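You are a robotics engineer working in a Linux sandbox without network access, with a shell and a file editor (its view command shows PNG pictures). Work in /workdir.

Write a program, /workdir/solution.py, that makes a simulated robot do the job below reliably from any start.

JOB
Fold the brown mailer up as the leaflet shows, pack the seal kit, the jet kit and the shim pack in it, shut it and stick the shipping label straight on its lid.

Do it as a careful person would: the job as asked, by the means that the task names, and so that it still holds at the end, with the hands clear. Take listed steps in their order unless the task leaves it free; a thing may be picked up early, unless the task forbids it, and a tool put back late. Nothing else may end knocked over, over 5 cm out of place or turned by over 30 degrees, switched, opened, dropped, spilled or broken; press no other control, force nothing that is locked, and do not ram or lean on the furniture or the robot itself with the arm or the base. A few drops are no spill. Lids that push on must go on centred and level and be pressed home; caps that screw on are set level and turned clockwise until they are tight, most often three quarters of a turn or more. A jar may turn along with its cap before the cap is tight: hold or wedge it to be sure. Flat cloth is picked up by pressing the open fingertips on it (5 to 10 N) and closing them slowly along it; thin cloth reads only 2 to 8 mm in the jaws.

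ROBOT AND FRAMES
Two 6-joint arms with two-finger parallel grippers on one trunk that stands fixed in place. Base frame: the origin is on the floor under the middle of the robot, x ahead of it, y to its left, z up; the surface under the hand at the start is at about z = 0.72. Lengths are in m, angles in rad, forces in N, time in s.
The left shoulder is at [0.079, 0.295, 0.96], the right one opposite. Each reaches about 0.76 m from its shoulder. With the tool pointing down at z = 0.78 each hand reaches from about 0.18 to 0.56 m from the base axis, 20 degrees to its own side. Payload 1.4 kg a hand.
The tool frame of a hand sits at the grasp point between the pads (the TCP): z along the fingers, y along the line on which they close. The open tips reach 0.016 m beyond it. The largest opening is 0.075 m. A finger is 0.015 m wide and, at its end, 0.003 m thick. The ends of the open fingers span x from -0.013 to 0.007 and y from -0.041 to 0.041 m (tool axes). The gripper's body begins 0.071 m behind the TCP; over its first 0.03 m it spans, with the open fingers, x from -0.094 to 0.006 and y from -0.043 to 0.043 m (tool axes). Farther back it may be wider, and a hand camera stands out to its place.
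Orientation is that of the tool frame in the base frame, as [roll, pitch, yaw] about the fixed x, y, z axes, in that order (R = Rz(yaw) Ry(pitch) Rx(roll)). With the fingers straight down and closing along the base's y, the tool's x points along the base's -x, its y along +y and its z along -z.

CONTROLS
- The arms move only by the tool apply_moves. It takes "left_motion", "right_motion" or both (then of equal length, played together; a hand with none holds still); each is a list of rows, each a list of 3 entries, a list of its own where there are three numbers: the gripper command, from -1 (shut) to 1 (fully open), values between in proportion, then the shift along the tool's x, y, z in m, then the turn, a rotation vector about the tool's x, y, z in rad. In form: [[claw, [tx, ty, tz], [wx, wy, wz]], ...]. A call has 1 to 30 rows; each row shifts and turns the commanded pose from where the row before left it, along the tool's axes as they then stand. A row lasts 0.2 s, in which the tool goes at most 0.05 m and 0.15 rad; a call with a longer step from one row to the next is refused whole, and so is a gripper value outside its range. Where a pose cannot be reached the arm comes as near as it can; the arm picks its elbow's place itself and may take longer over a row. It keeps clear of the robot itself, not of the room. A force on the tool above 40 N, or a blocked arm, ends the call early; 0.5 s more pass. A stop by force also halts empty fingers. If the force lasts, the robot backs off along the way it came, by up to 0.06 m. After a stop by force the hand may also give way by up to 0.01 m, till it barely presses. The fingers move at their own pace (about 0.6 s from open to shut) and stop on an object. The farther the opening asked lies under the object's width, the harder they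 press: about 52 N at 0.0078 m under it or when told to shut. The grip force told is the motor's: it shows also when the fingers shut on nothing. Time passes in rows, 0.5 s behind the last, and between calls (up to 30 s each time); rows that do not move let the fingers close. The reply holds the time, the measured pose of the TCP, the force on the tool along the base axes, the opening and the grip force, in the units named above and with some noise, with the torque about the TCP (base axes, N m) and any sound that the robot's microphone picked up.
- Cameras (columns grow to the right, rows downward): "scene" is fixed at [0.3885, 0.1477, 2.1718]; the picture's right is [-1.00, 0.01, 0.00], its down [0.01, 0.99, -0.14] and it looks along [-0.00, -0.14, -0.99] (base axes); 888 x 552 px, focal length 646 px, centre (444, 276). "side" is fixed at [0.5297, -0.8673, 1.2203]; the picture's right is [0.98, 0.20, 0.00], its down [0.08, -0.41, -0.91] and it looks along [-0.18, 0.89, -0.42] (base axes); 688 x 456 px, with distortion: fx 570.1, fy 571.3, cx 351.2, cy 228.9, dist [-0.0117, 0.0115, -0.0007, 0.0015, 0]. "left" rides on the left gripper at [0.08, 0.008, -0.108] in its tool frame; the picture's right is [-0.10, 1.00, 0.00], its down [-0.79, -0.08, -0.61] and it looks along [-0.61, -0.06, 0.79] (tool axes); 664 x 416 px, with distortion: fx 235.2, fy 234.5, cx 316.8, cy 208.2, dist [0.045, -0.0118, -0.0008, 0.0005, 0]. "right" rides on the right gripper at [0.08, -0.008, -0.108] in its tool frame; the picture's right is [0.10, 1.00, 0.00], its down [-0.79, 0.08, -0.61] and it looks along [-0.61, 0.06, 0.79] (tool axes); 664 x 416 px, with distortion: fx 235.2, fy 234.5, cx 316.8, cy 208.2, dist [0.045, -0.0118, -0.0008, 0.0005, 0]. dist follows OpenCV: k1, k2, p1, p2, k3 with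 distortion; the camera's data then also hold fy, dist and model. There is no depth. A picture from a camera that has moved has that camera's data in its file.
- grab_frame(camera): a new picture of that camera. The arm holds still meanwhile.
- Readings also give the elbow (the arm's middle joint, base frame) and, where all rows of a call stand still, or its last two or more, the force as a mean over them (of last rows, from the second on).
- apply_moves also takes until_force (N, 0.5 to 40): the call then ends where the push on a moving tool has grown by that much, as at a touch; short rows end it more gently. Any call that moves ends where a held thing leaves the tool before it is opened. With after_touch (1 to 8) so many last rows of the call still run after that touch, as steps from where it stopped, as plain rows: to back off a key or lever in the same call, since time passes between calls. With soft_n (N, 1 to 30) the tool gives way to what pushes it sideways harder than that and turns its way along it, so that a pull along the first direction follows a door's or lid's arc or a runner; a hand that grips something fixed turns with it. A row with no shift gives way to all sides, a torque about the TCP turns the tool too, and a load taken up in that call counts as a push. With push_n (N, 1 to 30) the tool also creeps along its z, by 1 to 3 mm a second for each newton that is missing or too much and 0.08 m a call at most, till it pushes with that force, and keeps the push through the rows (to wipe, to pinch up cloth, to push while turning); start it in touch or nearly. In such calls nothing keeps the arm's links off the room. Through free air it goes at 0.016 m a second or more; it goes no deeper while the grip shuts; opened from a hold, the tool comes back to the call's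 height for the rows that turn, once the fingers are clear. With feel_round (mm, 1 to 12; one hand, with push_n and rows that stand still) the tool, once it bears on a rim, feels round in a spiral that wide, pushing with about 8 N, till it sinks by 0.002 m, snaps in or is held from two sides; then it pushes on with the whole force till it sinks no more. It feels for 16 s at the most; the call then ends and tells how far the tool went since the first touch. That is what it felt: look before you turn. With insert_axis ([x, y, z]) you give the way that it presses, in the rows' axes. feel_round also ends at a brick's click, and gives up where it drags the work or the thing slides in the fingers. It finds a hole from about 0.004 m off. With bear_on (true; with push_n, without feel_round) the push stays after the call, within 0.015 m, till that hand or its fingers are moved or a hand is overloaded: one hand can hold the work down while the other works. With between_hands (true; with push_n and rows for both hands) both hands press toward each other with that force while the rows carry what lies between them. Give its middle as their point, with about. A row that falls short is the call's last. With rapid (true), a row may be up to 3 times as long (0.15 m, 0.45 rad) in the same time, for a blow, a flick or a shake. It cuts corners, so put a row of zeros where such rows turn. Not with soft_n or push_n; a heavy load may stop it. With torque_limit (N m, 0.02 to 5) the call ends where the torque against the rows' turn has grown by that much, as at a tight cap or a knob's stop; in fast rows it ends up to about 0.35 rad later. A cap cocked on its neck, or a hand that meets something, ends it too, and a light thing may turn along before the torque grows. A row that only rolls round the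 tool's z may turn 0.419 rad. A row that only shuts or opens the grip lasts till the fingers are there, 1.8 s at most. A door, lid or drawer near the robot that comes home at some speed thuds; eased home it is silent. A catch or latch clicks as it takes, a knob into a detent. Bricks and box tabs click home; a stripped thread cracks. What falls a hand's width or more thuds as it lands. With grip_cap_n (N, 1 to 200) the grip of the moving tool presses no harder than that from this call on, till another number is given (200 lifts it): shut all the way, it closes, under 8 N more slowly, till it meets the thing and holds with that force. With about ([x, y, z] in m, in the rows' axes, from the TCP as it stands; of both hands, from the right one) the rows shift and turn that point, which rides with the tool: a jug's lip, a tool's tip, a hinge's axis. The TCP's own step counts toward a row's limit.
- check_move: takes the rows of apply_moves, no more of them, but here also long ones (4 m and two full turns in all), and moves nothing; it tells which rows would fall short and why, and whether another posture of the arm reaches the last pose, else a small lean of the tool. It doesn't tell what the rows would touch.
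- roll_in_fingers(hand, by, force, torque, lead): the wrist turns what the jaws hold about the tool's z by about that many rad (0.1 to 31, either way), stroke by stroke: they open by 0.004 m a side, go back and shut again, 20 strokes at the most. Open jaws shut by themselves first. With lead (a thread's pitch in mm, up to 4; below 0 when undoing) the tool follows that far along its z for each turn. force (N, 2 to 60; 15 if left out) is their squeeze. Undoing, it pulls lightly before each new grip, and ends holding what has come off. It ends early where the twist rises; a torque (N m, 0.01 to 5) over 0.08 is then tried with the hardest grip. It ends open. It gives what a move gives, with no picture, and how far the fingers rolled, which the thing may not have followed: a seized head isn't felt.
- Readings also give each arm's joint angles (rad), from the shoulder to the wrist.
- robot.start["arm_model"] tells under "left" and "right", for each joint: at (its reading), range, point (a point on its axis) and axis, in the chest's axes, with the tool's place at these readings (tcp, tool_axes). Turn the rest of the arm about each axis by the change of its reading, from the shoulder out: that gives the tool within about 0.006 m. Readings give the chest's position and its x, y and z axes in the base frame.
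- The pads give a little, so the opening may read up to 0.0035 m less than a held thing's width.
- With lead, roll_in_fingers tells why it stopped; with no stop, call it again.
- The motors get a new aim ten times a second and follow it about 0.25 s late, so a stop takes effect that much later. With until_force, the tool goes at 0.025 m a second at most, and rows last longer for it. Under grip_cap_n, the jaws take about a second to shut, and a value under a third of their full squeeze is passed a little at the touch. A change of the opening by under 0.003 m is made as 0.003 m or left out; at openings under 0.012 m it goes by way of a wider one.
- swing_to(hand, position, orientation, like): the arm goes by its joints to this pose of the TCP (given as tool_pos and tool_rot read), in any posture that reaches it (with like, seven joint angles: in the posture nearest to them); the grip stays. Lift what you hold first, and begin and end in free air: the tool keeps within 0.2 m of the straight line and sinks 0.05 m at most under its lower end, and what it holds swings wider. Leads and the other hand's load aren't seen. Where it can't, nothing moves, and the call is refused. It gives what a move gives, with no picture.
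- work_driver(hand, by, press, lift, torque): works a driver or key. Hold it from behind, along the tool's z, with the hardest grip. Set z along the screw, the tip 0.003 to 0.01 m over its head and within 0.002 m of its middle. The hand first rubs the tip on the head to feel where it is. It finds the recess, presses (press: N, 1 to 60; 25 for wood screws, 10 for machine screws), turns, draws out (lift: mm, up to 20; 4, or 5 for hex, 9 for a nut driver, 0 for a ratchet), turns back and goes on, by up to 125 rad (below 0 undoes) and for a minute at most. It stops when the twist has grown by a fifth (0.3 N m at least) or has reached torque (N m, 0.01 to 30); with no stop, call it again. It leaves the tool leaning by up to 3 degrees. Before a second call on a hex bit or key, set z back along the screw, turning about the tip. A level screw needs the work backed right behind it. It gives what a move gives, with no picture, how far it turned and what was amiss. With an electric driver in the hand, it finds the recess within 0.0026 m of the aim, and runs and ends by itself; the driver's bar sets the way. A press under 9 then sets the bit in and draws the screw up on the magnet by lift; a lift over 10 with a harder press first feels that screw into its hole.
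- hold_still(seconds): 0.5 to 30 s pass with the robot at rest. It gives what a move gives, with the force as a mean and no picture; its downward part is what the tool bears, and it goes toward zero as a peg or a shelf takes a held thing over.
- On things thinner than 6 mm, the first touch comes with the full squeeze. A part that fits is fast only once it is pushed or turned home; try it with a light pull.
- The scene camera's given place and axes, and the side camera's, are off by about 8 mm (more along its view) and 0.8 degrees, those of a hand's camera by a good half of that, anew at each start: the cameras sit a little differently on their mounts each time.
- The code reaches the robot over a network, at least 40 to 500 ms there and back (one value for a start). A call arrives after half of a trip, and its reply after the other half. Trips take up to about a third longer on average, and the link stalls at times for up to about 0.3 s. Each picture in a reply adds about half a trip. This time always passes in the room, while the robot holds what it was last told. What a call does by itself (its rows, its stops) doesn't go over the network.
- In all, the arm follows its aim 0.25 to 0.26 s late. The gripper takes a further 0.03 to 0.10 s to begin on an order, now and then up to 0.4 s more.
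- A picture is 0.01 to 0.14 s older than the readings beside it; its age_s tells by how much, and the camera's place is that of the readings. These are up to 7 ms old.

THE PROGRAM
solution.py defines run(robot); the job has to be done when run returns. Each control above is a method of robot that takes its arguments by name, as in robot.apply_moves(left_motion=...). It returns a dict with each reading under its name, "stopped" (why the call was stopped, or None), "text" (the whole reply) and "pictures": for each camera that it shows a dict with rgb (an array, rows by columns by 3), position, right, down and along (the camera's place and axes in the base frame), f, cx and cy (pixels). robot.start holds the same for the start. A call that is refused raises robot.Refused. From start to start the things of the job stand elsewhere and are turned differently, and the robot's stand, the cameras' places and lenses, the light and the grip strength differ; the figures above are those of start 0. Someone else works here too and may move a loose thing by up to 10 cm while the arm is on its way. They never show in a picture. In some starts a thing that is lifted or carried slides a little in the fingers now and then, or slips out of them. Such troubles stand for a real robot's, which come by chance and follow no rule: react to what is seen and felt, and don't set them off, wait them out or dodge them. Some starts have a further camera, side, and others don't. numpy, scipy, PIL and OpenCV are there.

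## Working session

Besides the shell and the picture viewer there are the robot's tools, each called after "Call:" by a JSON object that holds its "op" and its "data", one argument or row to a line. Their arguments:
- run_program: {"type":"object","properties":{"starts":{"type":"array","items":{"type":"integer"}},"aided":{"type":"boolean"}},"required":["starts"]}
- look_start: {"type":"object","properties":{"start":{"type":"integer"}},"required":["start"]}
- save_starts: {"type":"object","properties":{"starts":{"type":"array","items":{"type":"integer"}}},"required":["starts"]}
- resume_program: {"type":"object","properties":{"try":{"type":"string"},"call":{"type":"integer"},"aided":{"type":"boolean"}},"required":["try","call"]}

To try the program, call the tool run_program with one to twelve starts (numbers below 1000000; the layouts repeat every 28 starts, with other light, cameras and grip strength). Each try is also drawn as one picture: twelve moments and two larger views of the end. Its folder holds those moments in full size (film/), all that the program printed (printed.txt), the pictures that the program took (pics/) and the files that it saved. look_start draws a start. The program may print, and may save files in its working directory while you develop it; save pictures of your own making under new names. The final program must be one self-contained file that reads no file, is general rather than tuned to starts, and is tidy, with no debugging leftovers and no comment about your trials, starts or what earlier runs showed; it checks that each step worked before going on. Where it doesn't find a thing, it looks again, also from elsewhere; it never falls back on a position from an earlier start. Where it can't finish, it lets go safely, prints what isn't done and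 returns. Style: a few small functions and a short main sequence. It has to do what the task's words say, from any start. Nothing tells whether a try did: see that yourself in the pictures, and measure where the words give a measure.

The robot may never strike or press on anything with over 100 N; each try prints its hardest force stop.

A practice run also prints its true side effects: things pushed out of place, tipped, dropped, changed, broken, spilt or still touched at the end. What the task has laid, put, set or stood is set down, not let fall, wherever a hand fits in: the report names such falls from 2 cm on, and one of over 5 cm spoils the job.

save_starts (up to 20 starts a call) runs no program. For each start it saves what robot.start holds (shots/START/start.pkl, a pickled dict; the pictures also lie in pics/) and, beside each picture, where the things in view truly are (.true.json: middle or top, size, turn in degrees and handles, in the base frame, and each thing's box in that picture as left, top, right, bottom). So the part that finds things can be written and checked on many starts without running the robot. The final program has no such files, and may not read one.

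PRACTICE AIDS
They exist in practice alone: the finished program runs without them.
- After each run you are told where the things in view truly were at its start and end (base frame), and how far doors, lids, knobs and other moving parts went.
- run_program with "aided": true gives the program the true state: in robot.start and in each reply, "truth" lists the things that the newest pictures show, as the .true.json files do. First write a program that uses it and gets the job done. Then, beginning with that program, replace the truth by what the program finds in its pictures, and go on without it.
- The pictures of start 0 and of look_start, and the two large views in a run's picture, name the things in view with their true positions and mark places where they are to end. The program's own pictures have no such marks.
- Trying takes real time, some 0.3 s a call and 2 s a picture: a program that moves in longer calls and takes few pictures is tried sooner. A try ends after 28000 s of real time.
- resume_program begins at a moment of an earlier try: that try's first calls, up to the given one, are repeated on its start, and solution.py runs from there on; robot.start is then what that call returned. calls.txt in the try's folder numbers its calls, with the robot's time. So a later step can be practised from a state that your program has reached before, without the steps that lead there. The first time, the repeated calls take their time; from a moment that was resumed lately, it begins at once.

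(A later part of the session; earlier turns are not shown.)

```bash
    if not .001 < bot.width(1) < .007:
        raise Upset('missed the front wall')
    bot.move(1, [grip(a, force=-5 * Z) for a in np.linspace(start, 90, 4)[1:]])
    pulled = grip(90, shift=max(.335, table_front(bot) + .085) - bot.state['x'], force=-2 * Z - 2 * V, pace=.02)
    bot.move(1, [pulled, replace(pulled, rows=2)])
    arm = bot.arms[1]
    x, y, _ = arm.tip(arm.read(bot.reply))[0] - rz(bot.state['yaw']) @ grip(90).tip
    bot.state.update({'x': x, 'y': y, 'front wall': 92, 'left front ear': -40, 'right front ear': -40})
    bot.move(1, [grip(a, force=-6 * Z) for a in (90, 100, 110, 120, 131, 131)])
    bot.move(1, [bear(133, 41, 8, .02, rows=2), bear(138, 28, 12), bear(141, 10, 14), bear(146, 8, 24, rows=2),
                 bear(150, 8, 32, rows=2), bear(152, 8, 32, rows=10)])
    for a in 160, 168:
        bot.move(1, [bear(a, 8, 30, rows=15)])
    bot.move(1, [bear(165, 8, 12, rows=2), bear(150, 8, 4), bear(130, 8, 2), bear(110, 5, 1), bear(92, 0, 0),
                 bear(88, 0, 0, .04), at((.03, -.0615, .13), bear(88, 0, 0).R, .04)])


def fold_front_wall(bot):
    def act():
        if bot.state['front wall'] > 16:
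            return overfold_front_wall(bot)
        bring_blank(bot, max(.42, table_front(bot) + .17), .028)
        straddle(bot, 1, np.array([.04, -.0615, 0]), -V, .071 - bot.state['front wall'] / 4000,
                 lambda a: along(1, max(0, -a) * .45, a), 38)
        bot.state['front wall'] += 11

    choices = [angles('front wall', 0, 120), [{side + ' front ear': a for side in HAND.values()} for a in range(-70, 11, 10)]]
    bot.until(lambda: bot.state['front wall'] > 87, act, choices, 'the front wall does not stay up', 7)


def fold_front_ear(bot, s):
    name = HAND[s] + ' front ear'

    def grip(a, gap=0, depth=.018, r=.038, **options):
        return pinch(name, {'front wall': 87, name: a}, s * (.1 + r), depth - .13, V, s * U, gap, **options)

    def act():
        press(bot, -s, -s * .155, 0, across(-s, 0, 10), .03, 12)
        start = max(bot.state[name], 24)
        if bot.state[name] < 0:
            bot.move(s, [grip(20, OPEN, -.06, .008, z=-.028), grip(20, OPEN, r=.008, z=-.028)])
            bot.move(s, [grip(20, .06, z=-.004), grip(24, rows=4)])
        else:
            bot.move(s, [grip(start, .06, -.06), grip(start, .06), grip(start, .06, rows=3), grip(start, rows=4)])
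        if not .001 < bot.width(s) < .007:
            raise Upset('missed the ear')
        bot.move(s, [grip(a, force=-1.5 * Z) for a in np.linspace(start, 165, 11)] + [grip(165, rows=8)])
        bot.move(s, [grip(a) for a in np.linspace(165, 95, 5)] + [grip(95, .03, rows=3), grip(95, .03, -.05)])
        bot.state[name] = 91

    bot.until(lambda: bot.state[name] > 78, act, [angles(name, -70, 125), angles('front wall', 75, 100)], f'the {name} does not fold')


def side_folds(s, outer, top, inner):
    return {f'{HAND[s]} {name}': a for name, a in (('outer wall', outer), ('wall top', top), ('inner wall', inner))}


def roll_finger(s, outer, bend, lean, gap, r=.038, normal=3, tangent=0):
    """The inner finger on the inner wall's outside, r from its crease, while the side is rolled up."""
    top, slope, share = np.interp(bend, [0, 55, 140, 180], [0, 14, 95, 90]), outer + bend, np.clip((outer - 15) / 60, 0, 1)
    tip = on_panel(HAND[s] + ' inner wall', side_folds(s, outer, top, bend - top), s * (.181 + r), -.015 + .023 * share, -HALF)
    force = normal * (Z * cos(slope) - s * U * sin(slope)) + tangent * (Z * sin(slope) + s * U * cos(slope))
    return at(tip + s * U * .003 * np.clip((180 - slope) / 60, 0, 1), across(s, lean, 25 + 14 * share), gap, -s * U,
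              force=force, pace=.014)


def roll_side(bot, s, holder, anchor):
    """Scoop the side up and roll its inner wall over the ears. holder(wall, push) gives the other hand's waypoint."""
    def scoop(u, z, **options):
        return at((s * u, -.015, z), across(s, 42, 25), 0, **options)

    inward = -s * U
    bot.go({s: [scoop(.2635, .1), scoop(.2655, .014), scoop(.2635, .006, rows=2), scoop(.2385, .006, pace=.012),
                scoop(.2215, .018, pace=.01, force=1.5 * Z + 2 * inward), scoop(.2035, .03, pace=.012, force=2 * Z + 2 * inward)],
            -s: [holder(85, 0)] * 3 + [holder(85, 2)]}, {-s: anchor})
    for wall, push, stages in [
            (85, 3, [(15, 45, 38, 0), (25, 42, 34, 0), (35, 42, 30, 0), (50, 42, 25, 0, .034), (65, 40, 20, 0, .03), (78, 42, 15, .03, .026)]),
            (86, 4, [(88, 55, 10, .05, .026, 4), (90, 75, 8, .06, .028, 5, 1)]),
            (88, 4, [(90, 95, 6, .065, .034, 5, 1), (90, 115, 4, .065, .042, 5, 1)]),
            (89, 0, [(90, 130, 2, .06, .046, 4), (90, 145, 0, .05, .05, 4)]),
            (89, 0, [(90, 160, -2, .035, .052, 3), (90, 172, -4, .02, .052, 1)])]:
        bot.go({s: [roll_finger(s, *stage) for stage in stages], -s: [holder(wall, push)]}, {-s: anchor})
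    bot.state.update({**side_folds(s, 90, 85, 95), 'back wall': 90, 'front wall': 90})


def latch_side(bot, s):
    """Squeeze the double wall to bring its tabs over their slots, and press it down with the palm till they click."""
    def clamp(gap, force=0, z=.015, v=.014, rows=1):
        return at((s * .102, v, z), across(s, -4, 40), gap, force=-force * Z, palm=.08, rows=rows)

    bot.move(s, [clamp(.02, 0, .02, rows=2), clamp(0, 0, .02, rows=6)], cap=25)
    bot.move(s, [clamp(.014, 0, .02, rows=3), clamp(.014, rows=2), clamp(.014, 10, rows=3)])
    for force, gap in [(force, gap) for force in (16, 20, 24, 27) for gap in (0, .014)]:
        if 'click' in bot.reply['text']:
            break
        bot.move(s, [clamp(.014 - gap, force), clamp(gap, force, rows=6)], cap=28)
    bot.move(s, [clamp(bot.arms[s].gap, rows=3), clamp(.03, rows=3), clamp(.03, 0, .1, -.02)], cap=200)


def side_choices(s):
    return [[side_folds(s, *folds) for folds in [(90, 85, 95), (0, 0, 20), (15, 5, 30), (35, 20, 45), (50, 40, 60), (70, 55, 80)]],
            angles('back wall', 30, 95)]


def side_stands(bot, s):
    return bot.state[HAND[s] + ' outer wall'] > 80 and bot.state['back wall'] > 80


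def fold_left_side(bot):
    """The right hand holds the back wall up by its right ear while the left hand rolls the left side."""
    def act():
        anchor, start = bot.pose, bot.state['back wall']
        take_ear(bot, 1, start, start - 41)
        bot.move(1, turn_wall(1, start, 82, start - 41))
        bot.state['back wall'] = 83
        bot.look(angles('back wall', 70, 95), sides=(-1,))
        roll_side(bot, -1, lambda wall, push: ear_grip(1, wall, wall - 38, down=4, inward=push, rows=3), anchor)
        latch_side(bot, -1)
        bot.move(1, [ear_grip(1, 89, 51, .03, rows=3), ear_grip(1, 89, 51, .03).shifted((0, -.03, .08))], anchor)

    bot.until(lambda: side_stands(bot, -1), act, side_choices(-1), 'the left side does not lock', 2)


def wall_grip(gap=0, z=.035, **options):
    return at((-.101, .005, z), across(-1, -3, 32), gap, **options)


def take_wall(bot):
    bot.move(-1, bot.rise(-1) + [wall_grip(.04, .11), wall_grip(.04), wall_grip(.04, rows=2), wall_grip(rows=5)], cap=10)
    if not .005 < bot.width(-1) < .016:
        raise Upset('missed the side wall')


def carry_box(bot, target):
    """Slide the box, which the left hand holds by its side wall."""
    poses = path(bot.pose, target, 3)
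    if not near(poses[0], target, .008, 2):
        ways = [wall_grip(force=-1.5 * Z, pace=.012, rows=2).seen_from(pose) for pose in [*poses, poses[-1]]]
        bot.state.update(zip(POSE_SPREAD, poses[-1]))
        bot.move(-1, [way.shifted(-TABLE * Z) for way in ways], WORLD)


def leave_wall(bot, pose=None):
    bot.move(-1, [wall_grip(rows=2), wall_grip(.04, rows=3), wall_grip(.04, .11)], pose, cap=200)


def fold_right_side(bot):
    """The left hand holds the finished side, clear of the feeder, while the right hand rolls the right side."""
    def act():
        take_wall(bot)
        carry_box(bot, np.array([.405, max(bot.line, feeder_side(bot.things['label']) + .39), SQUARE]))
        anchor = bot.pose
        bot.move(-1, [wall_grip(force=-8 * Z)])
        bot.look(sides=(1,))
        roll_side(bot, 1, lambda wall, push: wall_grip(force=-8 * Z + .6 * push * U, rows=3), anchor)
        latch_side(bot, 1)
        leave_wall(bot, anchor)

    bot.until(lambda: side_stands(bot, 1), act, side_choices(1), 'the right side does not lock', 2)


def bring_box(bot):
    """Stand the box where both hands reach it well and the board can go back beside it."""
    x, y = rim_of(BOARD[0], bot.things['board'] if bot.board_home is None else bot.board_home)
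    target = np.array([.418, np.clip((y + np.maximum(x - .49, 0) * 5).min() - .135, -.09, 0), SQUARE])

    def act():
        take_wall(bot)
        carry_box(bot, target)
        leave_wall(bot)

    bot.until(lambda: near(bot.pose, target, .012, 4), act, [angles('lid', -20, 20)], 'the box does not move')


E
cat > src/h_finish.py <<'E'
# ---------------------------------------------------------------- packing, shutting, labelling

SLOTS = {'seal kit': .054, 'jet kit': -.055, 'shim pack': 0}
GATE = (-.25, -.02, .12)                    # the way to and from the box leads round its left wing


def kit_grip(bot, kit):
    """How the left hand is to stand at this kit, in the kit's frame."""
    pose = bot.things[kit]
    ray = pose[:2] - shoulder(-1)
    bearing = np.degrees(np.arctan2(ray[1], ray[0])) - pose[2]
    direction = bearing - 10 + wrap(10 - bearing, 180)
    for tilt in 0, 8, 16, 24:
        for way in direction, direction + 180:
            R = heading(way, 32, tilt * np.sign(wrap(bearing - way)))
            if bot.can(-1, [at((0, 0, .12), R), at(rz(bearing) @ (.012, 0, .015), R)], pose):
                return R
    raise GiveUp(f'the {kit} is out of reach')


def fetch_kit(bot, kit):
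    """Pick the kit up; gives the hand's waypoint at it."""
    gap = KITS[kit][1] + .022
    bot.move(-1, bot.rise(-1, .12) + [at(GATE, across(1, 0, 32), gap)])
    R = kit_grip(bot, kit)
    bot.move(-1, [at((0, 0, .115), R, gap), at((0, 0, .115), R, gap, rows=2)], bot.things[kit])
    on_board = cv2.pointPolygonTest(place(BOARD[0], bot.things['board'])[:, :2].astype(np.float32), bot.things[kit][:2], False) > 0
    seen = find_kit(bot.view(-1), kit, bot.things[kit], .03, PLANK * on_board)
    if seen is None or np.linalg.norm(seen[:2] - bot.things[kit][:2]) > .025:
        raise Upset(f'the {kit} is not where it was')
    bot.things[kit] = np.array([*seen[:2], bot.things[kit][2] + wrap(seen[2] - bot.things[kit][2], 180)])
    down = at((0, 0, PLANK * on_board + .004), R, gap, pace=.01)
    bot.move(-1, [down.shifted(.03 * Z, pace=.02), down.shifted(.03 * Z, rows=2), down, replace(down, rows=3),
                  replace(down, gap=0, rows=6)], bot.things[kit], cap=15)
    if abs(bot.width(-1) - KITS[kit][1]) > .008:
        raise Upset(f'missed the {kit}')
    return down


def stow_kit(bot, kit, down):
    u, gap = SLOTS[kit], KITS[kit][1] + .007
    R, z = across(1, -12 * np.sign(u), 32), .012 if u else .016
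    bot.move(-1, [down.shifted(.03 * Z, gap=0, pace=.015), down.shifted(.1 * Z, gap=0, pace=.035)], bot.things[kit])
    bot.move(-1, [at(GATE, R, 0), at((u, -.003, .105), R, 0), at((u, -.003, .105), R, 0, rows=2)])
    bot.move(-1, [at((u, -.003, .035), R, 0, pace=.02), at((u, -.003, z), R, 0, pace=.008), at((u, -.003, z), R, 0, rows=2),
                  at((u, -.003, z), R, gap, rows=4)])
    bot.move(-1, [at((u, -.003, .04), R, gap, pace=.015), at((u, -.003, .11), R, gap), at((-.17, -.003, .12), R, gap)], cap=200)


def packed(bot, kit):
    """Whether the kit, as last seen, lies in the box."""
    u, v, _ = rz(-bot.state['yaw']) @ (bot.things[kit] - bot.pose)
    return abs(u) < .085 and abs(v) < .045


def pack(bot):
    survey(bot, *KITS)
    for kit in KITS:
        def act():
            try:
                stow_kit(bot, kit, fetch_kit(bot, kit))
            except Upset:
                if abs(bot.width(-1) - KITS[kit][1]) < .008 and not bot.arms[-1].gap:
                    bot.move(-1, [bot.here(-1, (0, 0, .02 - bot.here(-1).tip[2]), pace=.01)])
                bot.back_off()
            survey(bot, *KITS)

        bot.until(lambda: packed(bot, kit), act, [], f'the {kit} does not go in', 4)


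def tuck_grip(bot, s, angle=0, gap=0, r=.046, u=.03, **options):
    return pinch('tuck', {**bot.state, 'back wall': 90, 'tuck': angle}, s * u, .2515 + r,
                 -V * cos(40) - s * U * sin(40), V * sin(40) - s * U * cos(40), gap, **options)


def take_tuck(bot, s):
    """Hold the upright lid by its tuck flap, and press the box down by it."""
    opened = tuck_grip(bot, s, 0, .045)
    bot.move(s, bot.rise(s, .16) + [at((s * .16, 0, .26), opened.R, .045), tuck_grip(bot, s, 0, .045, .085, .06), replace(opened, rows=4),
                                    replace(opened, rows=2), tuck_grip(bot, s, rows=4), tuck_grip(bot, s, force=-8 * Z)], cap=200)
    if not .001 < bot.width(s) < .007:
        raise Upset('missed the tuck flap')


def leave_tuck(bot, s):
    bot.move(s, [tuck_grip(bot, s, rows=2), tuck_grip(bot, s, 0, .045, rows=3), tuck_grip(bot, s, 0, .045, .085, .07),
                 at((s * .2, 0, .24), along(s, 50), .05)])


def fold_wing(bot, s):
    """Sweep the wing forward with one finger, then squeeze it against the lid so that it stays folded."""
    name = HAND[s] + ' wing'

    def finger(u, v, gap=.052, z=.142, **options):
        return at((s * u, v, z), along(s, 57), gap, -V, **options)

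    def arc(a):
        return finger(.0915 + .046 * cos(a) + .003 * sin(a), .0615 - .046 * sin(a) + .005 * cos(a),
                      force=-3 * (V * cos(a) + s * U * sin(a)), pace=.012)

    def squeeze(gap, u=.055, **options):
        return finger(u, np.interp(gap, [.04, .052, OPEN], [.063, .0675, .072]) - gap, gap, **options)

    def act():
        take_tuck(bot, -s)
        bot.move(s, [finger(.18, 0, z=.19), finger(.18, .078, z=.175), finger(.14, .078)])
        bot.move(s, [arc(a) for a in (0, 20, 40, 60, 75, 90)])
        bot.move(s, [finger(.055, .0155, force=-3 * s * U, pace=.012), finger(.055, .0155, force=-3 * s * U)])
        bot.move(s, [squeeze(gap) for gap in np.linspace(.047, .027, 5)] + [squeeze(.027, rows=8)])
        bot.move(s, [squeeze(gap) for gap in (.037, .047, .06, OPEN, OPEN)] + [squeeze(OPEN, .1, pace=.015), squeeze(OPEN, .17)])
        bot.state[name] = 84
        leave_tuck(bot, -s)

    bot.until(lambda: bot.state[name] > 70, act, [angles(name, 0, 110), angles('lid', -20, 20)], f'the {name} does not fold')


def shut_lid(bot):
    """The right hand bends the tuck flap and leads it in behind the front wall; the left hand presses the lid down."""
    def guide(lid, tuck, lean=45, gap=.03, share=1., r=.046, **options):
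        normal = .23 / r * share
        tangent, a = (.24 - normal * (.119 * cos(tuck) + r)) / (.119 * sin(tuck)), lid + tuck
        return at(on_panel('tuck', {'back wall': 90, 'lid': lid, 'tuck': tuck}, 0, .2515 + r, -HALF), along(1, 20, lean), gap, V,
                  force=normal * (-V * cos(a) - Z * sin(a)) + tangent * (Z * cos(a) - V * sin(a)), **options)

    def bear(lid, force=0, height=0, **options):
        return at(on_panel('lid', {'back wall': 90, 'lid': lid}, -.025, .1666, -HALF) + height * Z, along(-1, 45, -8), 0,
                  force=-force * (Z + .3 * V * cos(lid)), **options)

    def act():
        take_tuck(bot, 1)
        bot.move(1, [tuck_grip(bot, 1, a, force=-4 * Z) for a in np.linspace(0, 75, 6)])
        bot.move(1, [guide(2, 80, 72, .016, rows=2), guide(5, 92, 58), guide(15, 95, 48)])
        bot.go({1: [guide(30, 92, share=.8, pace=.012)] + [guide(45, 88, share=.65, pace=.012)] * 2,
                -1: [bear(45, rows=3).shifted((-.12, .02, .08))]})
        bot.move(-1, [bear(45, 0, .04), bear(45, 0, .008, pace=.015), bear(48, 4, pace=.006)])
        bot.go({1: [guide(47, 100, pace=.008), guide(49, 114, pace=.008), guide(49, 114)], -1: [bear(48, 4), bear(49, 6)]})
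        bot.go({1: [guide(58, 113, rows=3), guide(68, 110, rows=3)], -1: [bear(58, 8, rows=3), bear(68, 9, rows=3)]})
        bot.go({1: [bot.here(1, (0, -.015, .01), rows=2), bot.here(1, (.02, -.03, .08), rows=3)],
                -1: [bear(75, 12, rows=2), bear(90, 16, rows=6)]})
        bot.move(-1, [bear(90, rows=2), bear(90, 0, .08)])
        bot.state.update({'lid': 90, 'tuck': 90, 'left wing': 90, 'right wing': 90})

    choices = [[{'lid': lid, 'tuck': tuck} for lid in range(0, 91, 10) for tuck in (0, 30, 60, 90)]]
    bot.until(lambda: bot.state['lid'] > 84, act, choices, 'the lid does not stay shut', 1)


LID_TOP, LABEL_SPOT = .0725, np.array([.02, 0, 90])     # the label's pose on the lid, as the leaflet shows it


def label_grip(x, z, gap, pitch, **options):
    return at((x, 0, z), level(pitch), gap, **options)


def peel_label(bot):
    """Pinch the label where it stands out from the feeder, and lift it off. Gives the fingers' pitch against it."""
    over = at((-.02, 0, FEEDER_TOP + .09), heading(0, 22), .03)
    for tries_left in 1, 0:
        bot.move(1, bot.rise(1, .17, bot.things['label']) + [over, replace(over, rows=2)], bot.things['label'])
        seen = find_label(bot.view(1), bot.things['label'], .03)
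        if seen is not None:
            break
        if not tries_left:
            raise GiveUp('the label is not to be seen')
        survey(bot, 'label')

    def ways(pitch):
        return [label_grip(x, FEEDER_TOP + z, gap, pitch, **options) for x, z, gap, options in [
            (-.07, .09, .03, {}), (-.07, .02, .03, {}), (-.033, 0, .03, {'pace': .012}), (-.033, 0, .03, {'rows': 3}),
            (-.033, 0, 0, {'rows': 4}), (-.04, .015, 0, {'pace': .005}), (-.06, .08, 0, {})]]

    pitch = next((pitch for pitch in (25, 32, 40, 48) if bot.can(1, ways(pitch), seen)), None)
    if pitch is None:
        raise GiveUp('the label is out of reach')
    bot.move(1, ways(pitch), seen, cap=200)
    return pitch


def on_lid(bot):
    return np.array([*place((*LABEL_SPOT[:2], 0), bot.pose)[:2], bot.state['yaw'] + LABEL_SPOT[2]])


def aim_label(bot, pitch):
    """Hold the label over the lid and see how it sits in the fingers. Gives the pose to lead the hand by."""
    target = on_lid(bot)
    bot.move(1, [label_grip(-.033, LID_TOP + .08, 0, pitch), label_grip(-.033, LID_TOP + .05, 0, pitch),
                 label_grip(-.033, LID_TOP + .05, 0, pitch, rows=3)], target)
    seen = find_label(bot.view(), target, .03, LID_TOP + .042)
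    if seen is None:
        raise Upset('the label is not in the hand')
    twist = wrap(target[2] - seen[2], 180)
    return np.array([*(target + rz(twist) @ (target - seen))[:2], target[2] + twist])


def dab(v, z=0, force=0, u=0, **options):
    return at((LABEL_SPOT[0] + u, v, LID_TOP + z), along(-1, 35, 0, 45), 0, force=-force * Z, **options)


def wipe(v, z=0, force=0, drag=0, **options):
    return at((LABEL_SPOT[0], v, LID_TOP + z), along(1, 25, 0, 45), 0, force=-force * Z - drag * V, **options)


def stick_label(bot):
    """The right hand lays the label on; the left presses it down and holds it while the right slides out and wipes."""
    pitch = max(peel_label(bot) + 11, 36)
    pose = aim_label(bot, pitch)
    bot.move(1, [label_grip(-.026, LID_TOP + .045, 0, pitch), label_grip(-.03, LID_TOP + .025, 0, pitch, pace=.008),
                 label_grip(-.033, LID_TOP + .004, 0, pitch, pace=.006), label_grip(-.033, LID_TOP + .004, 0, pitch, rows=3)], pose)
    bot.move(-1, [dab(.035, .06), dab(.035, .015), dab(.035, pace=.008), dab(.035, 0, 8, rows=3), dab(.035, .01, rows=2),
                  dab(.018, .01), dab(.018, rows=2), dab(.018, 0, 8, rows=3), dab(.018, .01, rows=2),
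                  dab(0, .01), dab(0, rows=2), dab(0, 0, 14, rows=3)])
    z = LID_TOP + .006
    bot.move(1, [label_grip(-.033, z, .01, pitch, rows=3), label_grip(-.055, z, .01, pitch + 4, pace=.005),
                 label_grip(-.055, z, .01, pitch + 4, rows=3)], pose)
    bot.move(1, [label_grip(-.07, z, .01, pitch + 14, pace=.01), label_grip(-.07, z + .045, .01, pitch + 14)], pose)
    bot.move(-1, [dab(0, rows=3), dab(0, .02, pace=.01), dab(0, .05, u=-.08), dab(0, .012, u=-.08), dab(0, u=-.08, pace=.008),
                  dab(0, 0, 15, u=-.08)])
    bot.move(1, [wipe(0, .06), wipe(.035, .015), wipe(.035, pace=.008), wipe(.035, 0, 6), wipe(-.041, 0, 6, 5, pace=.008),
                 wipe(-.041, 0, 6, 5, rows=2), wipe(-.041, rows=2), wipe(-.041, .06)])
    bot.move(-1, [dab(0, u=-.08, rows=3), dab(0, .08, u=-.15)])
    bot.look(angles('lid', 60, 95))
    seen = find_label(bot.view(), on_lid(bot), .05, LID_TOP)
    if seen is None or not near(np.array([*seen[:2], on_lid(bot)[2] + wrap(seen[2] - on_lid(bot)[2], 180)]), on_lid(bot), .015, 8):
        raise GiveUp('the label does not lie straight on the lid')


# ---------------------------------------------------------------- the job

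def both_sides(step):
    return lambda bot: [step(bot, s) for s in HAND]


STEPS = [
    ('find the things', size_up),
    ('slide the board out of the way', park_board),
    ('lay the blank square', lambda bot: bring_blank(bot, np.clip(table_front(bot) + .14, .305, .37))),
    ('crease the inner walls', both_sides(bend_inner_wall)),
    ('fold the back ears', both_sides(fold_back_ear)),
    ('crease the back wall', crease_back_wall),
    ('fold the front wall', fold_front_wall),
    ('fold the front ears', both_sides(fold_front_ear)),
    ('square the blank again', lambda bot: bring_blank(bot, .405)),
    ('roll the left side', fold_left_side),
    ('roll the right side', fold_right_side),
    ('stand the box ready', bring_box),
    ('pack the kits', pack),
    ('fold the wings', both_sides(fold_wing)),
    ('shut the lid', shut_lid),
    ('stick the label on', stick_label),
    ('put the board back', put_board_back)]


def run(robot):
    bot = Bot(robot)
    for i, (_, step) in enumerate(STEPS):
        try:
            step(bot)
        except (GiveUp, Upset, robot.Refused) as reason:
            bot.back_off()
            print(f'Stopped: {reason}. Not done:', '; '.join(name for name, _ in STEPS[i:]))
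            return
E
cat tmp/geo.py
```

```text
import sys; sys.path[:0]=['/workdir/tmp','/workdir/dev']
import numpy as np, cv2
from lib2 import *
exec(open('/workdir/dev/card.py').read())
from col3 import caps, frames, segd
from col4 import slab
X=np.load('/workdir/tmp/caps.npy')
def box(x,y,h,d=.008):
    g=[np.linspace(a,b,max(2,int((b-a)/d)+1)) for a,b in(x,y,h)]; P=np.stack(np.meshgrid(*g),-1).reshape(-1,3)
    return P[np.any([(P[:,i]==g[i][0])|(P[:,i]==g[i][-1]) for i in range(3)],0)]*[1,1,-1]
RIG={'body':box((-.094,.006),(-.043,.043),(.087,.11)),'motor':box((-.075,-.015),(-.03,.03),(.11,.16)),'cam':np.r_[box((.068,.098),(-.022,.022),(.122,.152)),box((-.01,.07),(-.01,.01),(.135,.15))]}
def hand(w):
    o={'tip':[],'fing':[]}
    for h in np.arange(0,.086,.003):
        t=np.interp(h,[0,.025,.07],[.003,.007,.023]); x0=np.interp(h,[0,.055,.072,.085],[-.008,-.062,-.105,-.105])
        for x in np.linspace(x0,.004,int((.004-x0)/.005)+2):
            for y in(w/2,min(w/2+t,.046)): o['tip' if h<.026 else 'fing']+=[(x,y,-h),(x,-y,-h)]
    return {**{k:np.array(v) for k,v in o.items()},**RIG}
_H={}
def cloud(H,q,w,o=np.zeros(3),M=np.eye(3)):
    w=round(w,3)
    if w not in _H: _H[w]=hand(w)
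    p,R=H.true(q); out={k:(p+P@R.T-o)@M for k,P in _H[w].items()}
    A,B,r=caps(X,frames(H,q+H.off),w); out['wrist']=(np.concatenate([A[8:13]+(B[8:13]-A[8:13])*t for t in np.linspace(0,1,7)])-o)@M
    return out
def pdist(P,name,fold):
    R,t=panel(name,fold); Q=(P-t)@R; O=np.array(PANELS[name][3]); E=np.roll(O,-1,0)-O
    D=Q[:,None,:2]-O[None]; s=np.clip((D*E).sum(-1)/(E*E).sum(-1),0,1); d=np.linalg.norm(D-s[...,None]*E,axis=-1).min(1)
    c=E[:,0]*D[...,1]-E[:,1]*D[...,0]; ins=(c>=0).all(1)|(c<=0).all(1)
    return np.hypot(np.where(ins,0,d),Q[:,2])-.00135
ab=lambda n:''.join(w[0] for w in n.split()) if ' ' in n else n
def clear(C,fold,lim=.006,skip=()):
    o={}
    for k,P in C.items():
        m=.033 if k=='wrist' else 0
        for n in PANELS:
            if n in skip: continue
            d=pdist(P,n,fold).min()-m
            if d<lim: o[k+':'+ab(n)]=round(d*1000)
        if P[:,2].min()-m<lim and k!='tip': o[k+':table']=round((P[:,2].min()-m)*1000)
    return o
def armarm(Hs,qs,ws):
    c=[caps(X,frames(H,q),w) for H,q,w in zip(Hs,qs,ws)]; D=segd(*c); return D.min(),np.unravel_index(D.argmin(),D.shape)
def slabd(H,q,w): return slab(caps(X,frames(H,q),w)).min()
def view(Cs,fold,az,el,size=420,sc=900,c=(0,0,.09)):
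    R=rx(el-90)@rz(az); im=np.full((size,size,3),255,np.uint8); f=lambda P:(((np.asarray(P)-c)@R.T)[...,:2]*[sc,-sc]+size/2).astype(np.int32)
    for n,(_,_,_,O) in PANELS.items(): cv2.polylines(im,[f([on(n,fold,*p) for p in O])],True,(20,90,160),1,cv2.LINE_AA)
    for C,col in zip(Cs,[(0,0,200),(200,0,0)]):
        for k,P in C.items():
            for a in f(P[::(1 if k=='wrist' else 2)]): cv2.circle(im,tuple(map(int,a)),int(.033*sc) if k=='wrist' else 0,tuple(min(255,x+(170 if k=='wrist' else 0)) for x in col),1)
    return im
def arms(s=24):
    st=pickle.load(open(f'/workdir/shots/{s}/start.pkl','rb')); return {k:Hand(st,h,[0]*6) for k,h in HAND.items()}
def solve(H,w,o,M=rz(-90),q=None):
    q,e=H.ik(o+M@w['p'],M@w['R'],H.q if q is None else q); return q,e
```

```bash
cd /workdir; ls; wc -l src/*.py dev/*.py
```

```text
dev
pics
runs
shots
solution.py
src
start0
tmp
   169 src/a_geo.py
   128 src/b_arm.py
   162 src/c_see.py
    90 src/d_find.py
   128 src/e_bot.py
   165 src/f_prepare.py
   318 src/g_fold.py
   260 src/h_finish.py
    24 dev/base0.py
    21 dev/card.py
   133 dev/lib1.py
   149 dev/lib2.py
    12 dev/main.py
    54 dev/mock.py
   199 dev/steps.py
  2012 total
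```

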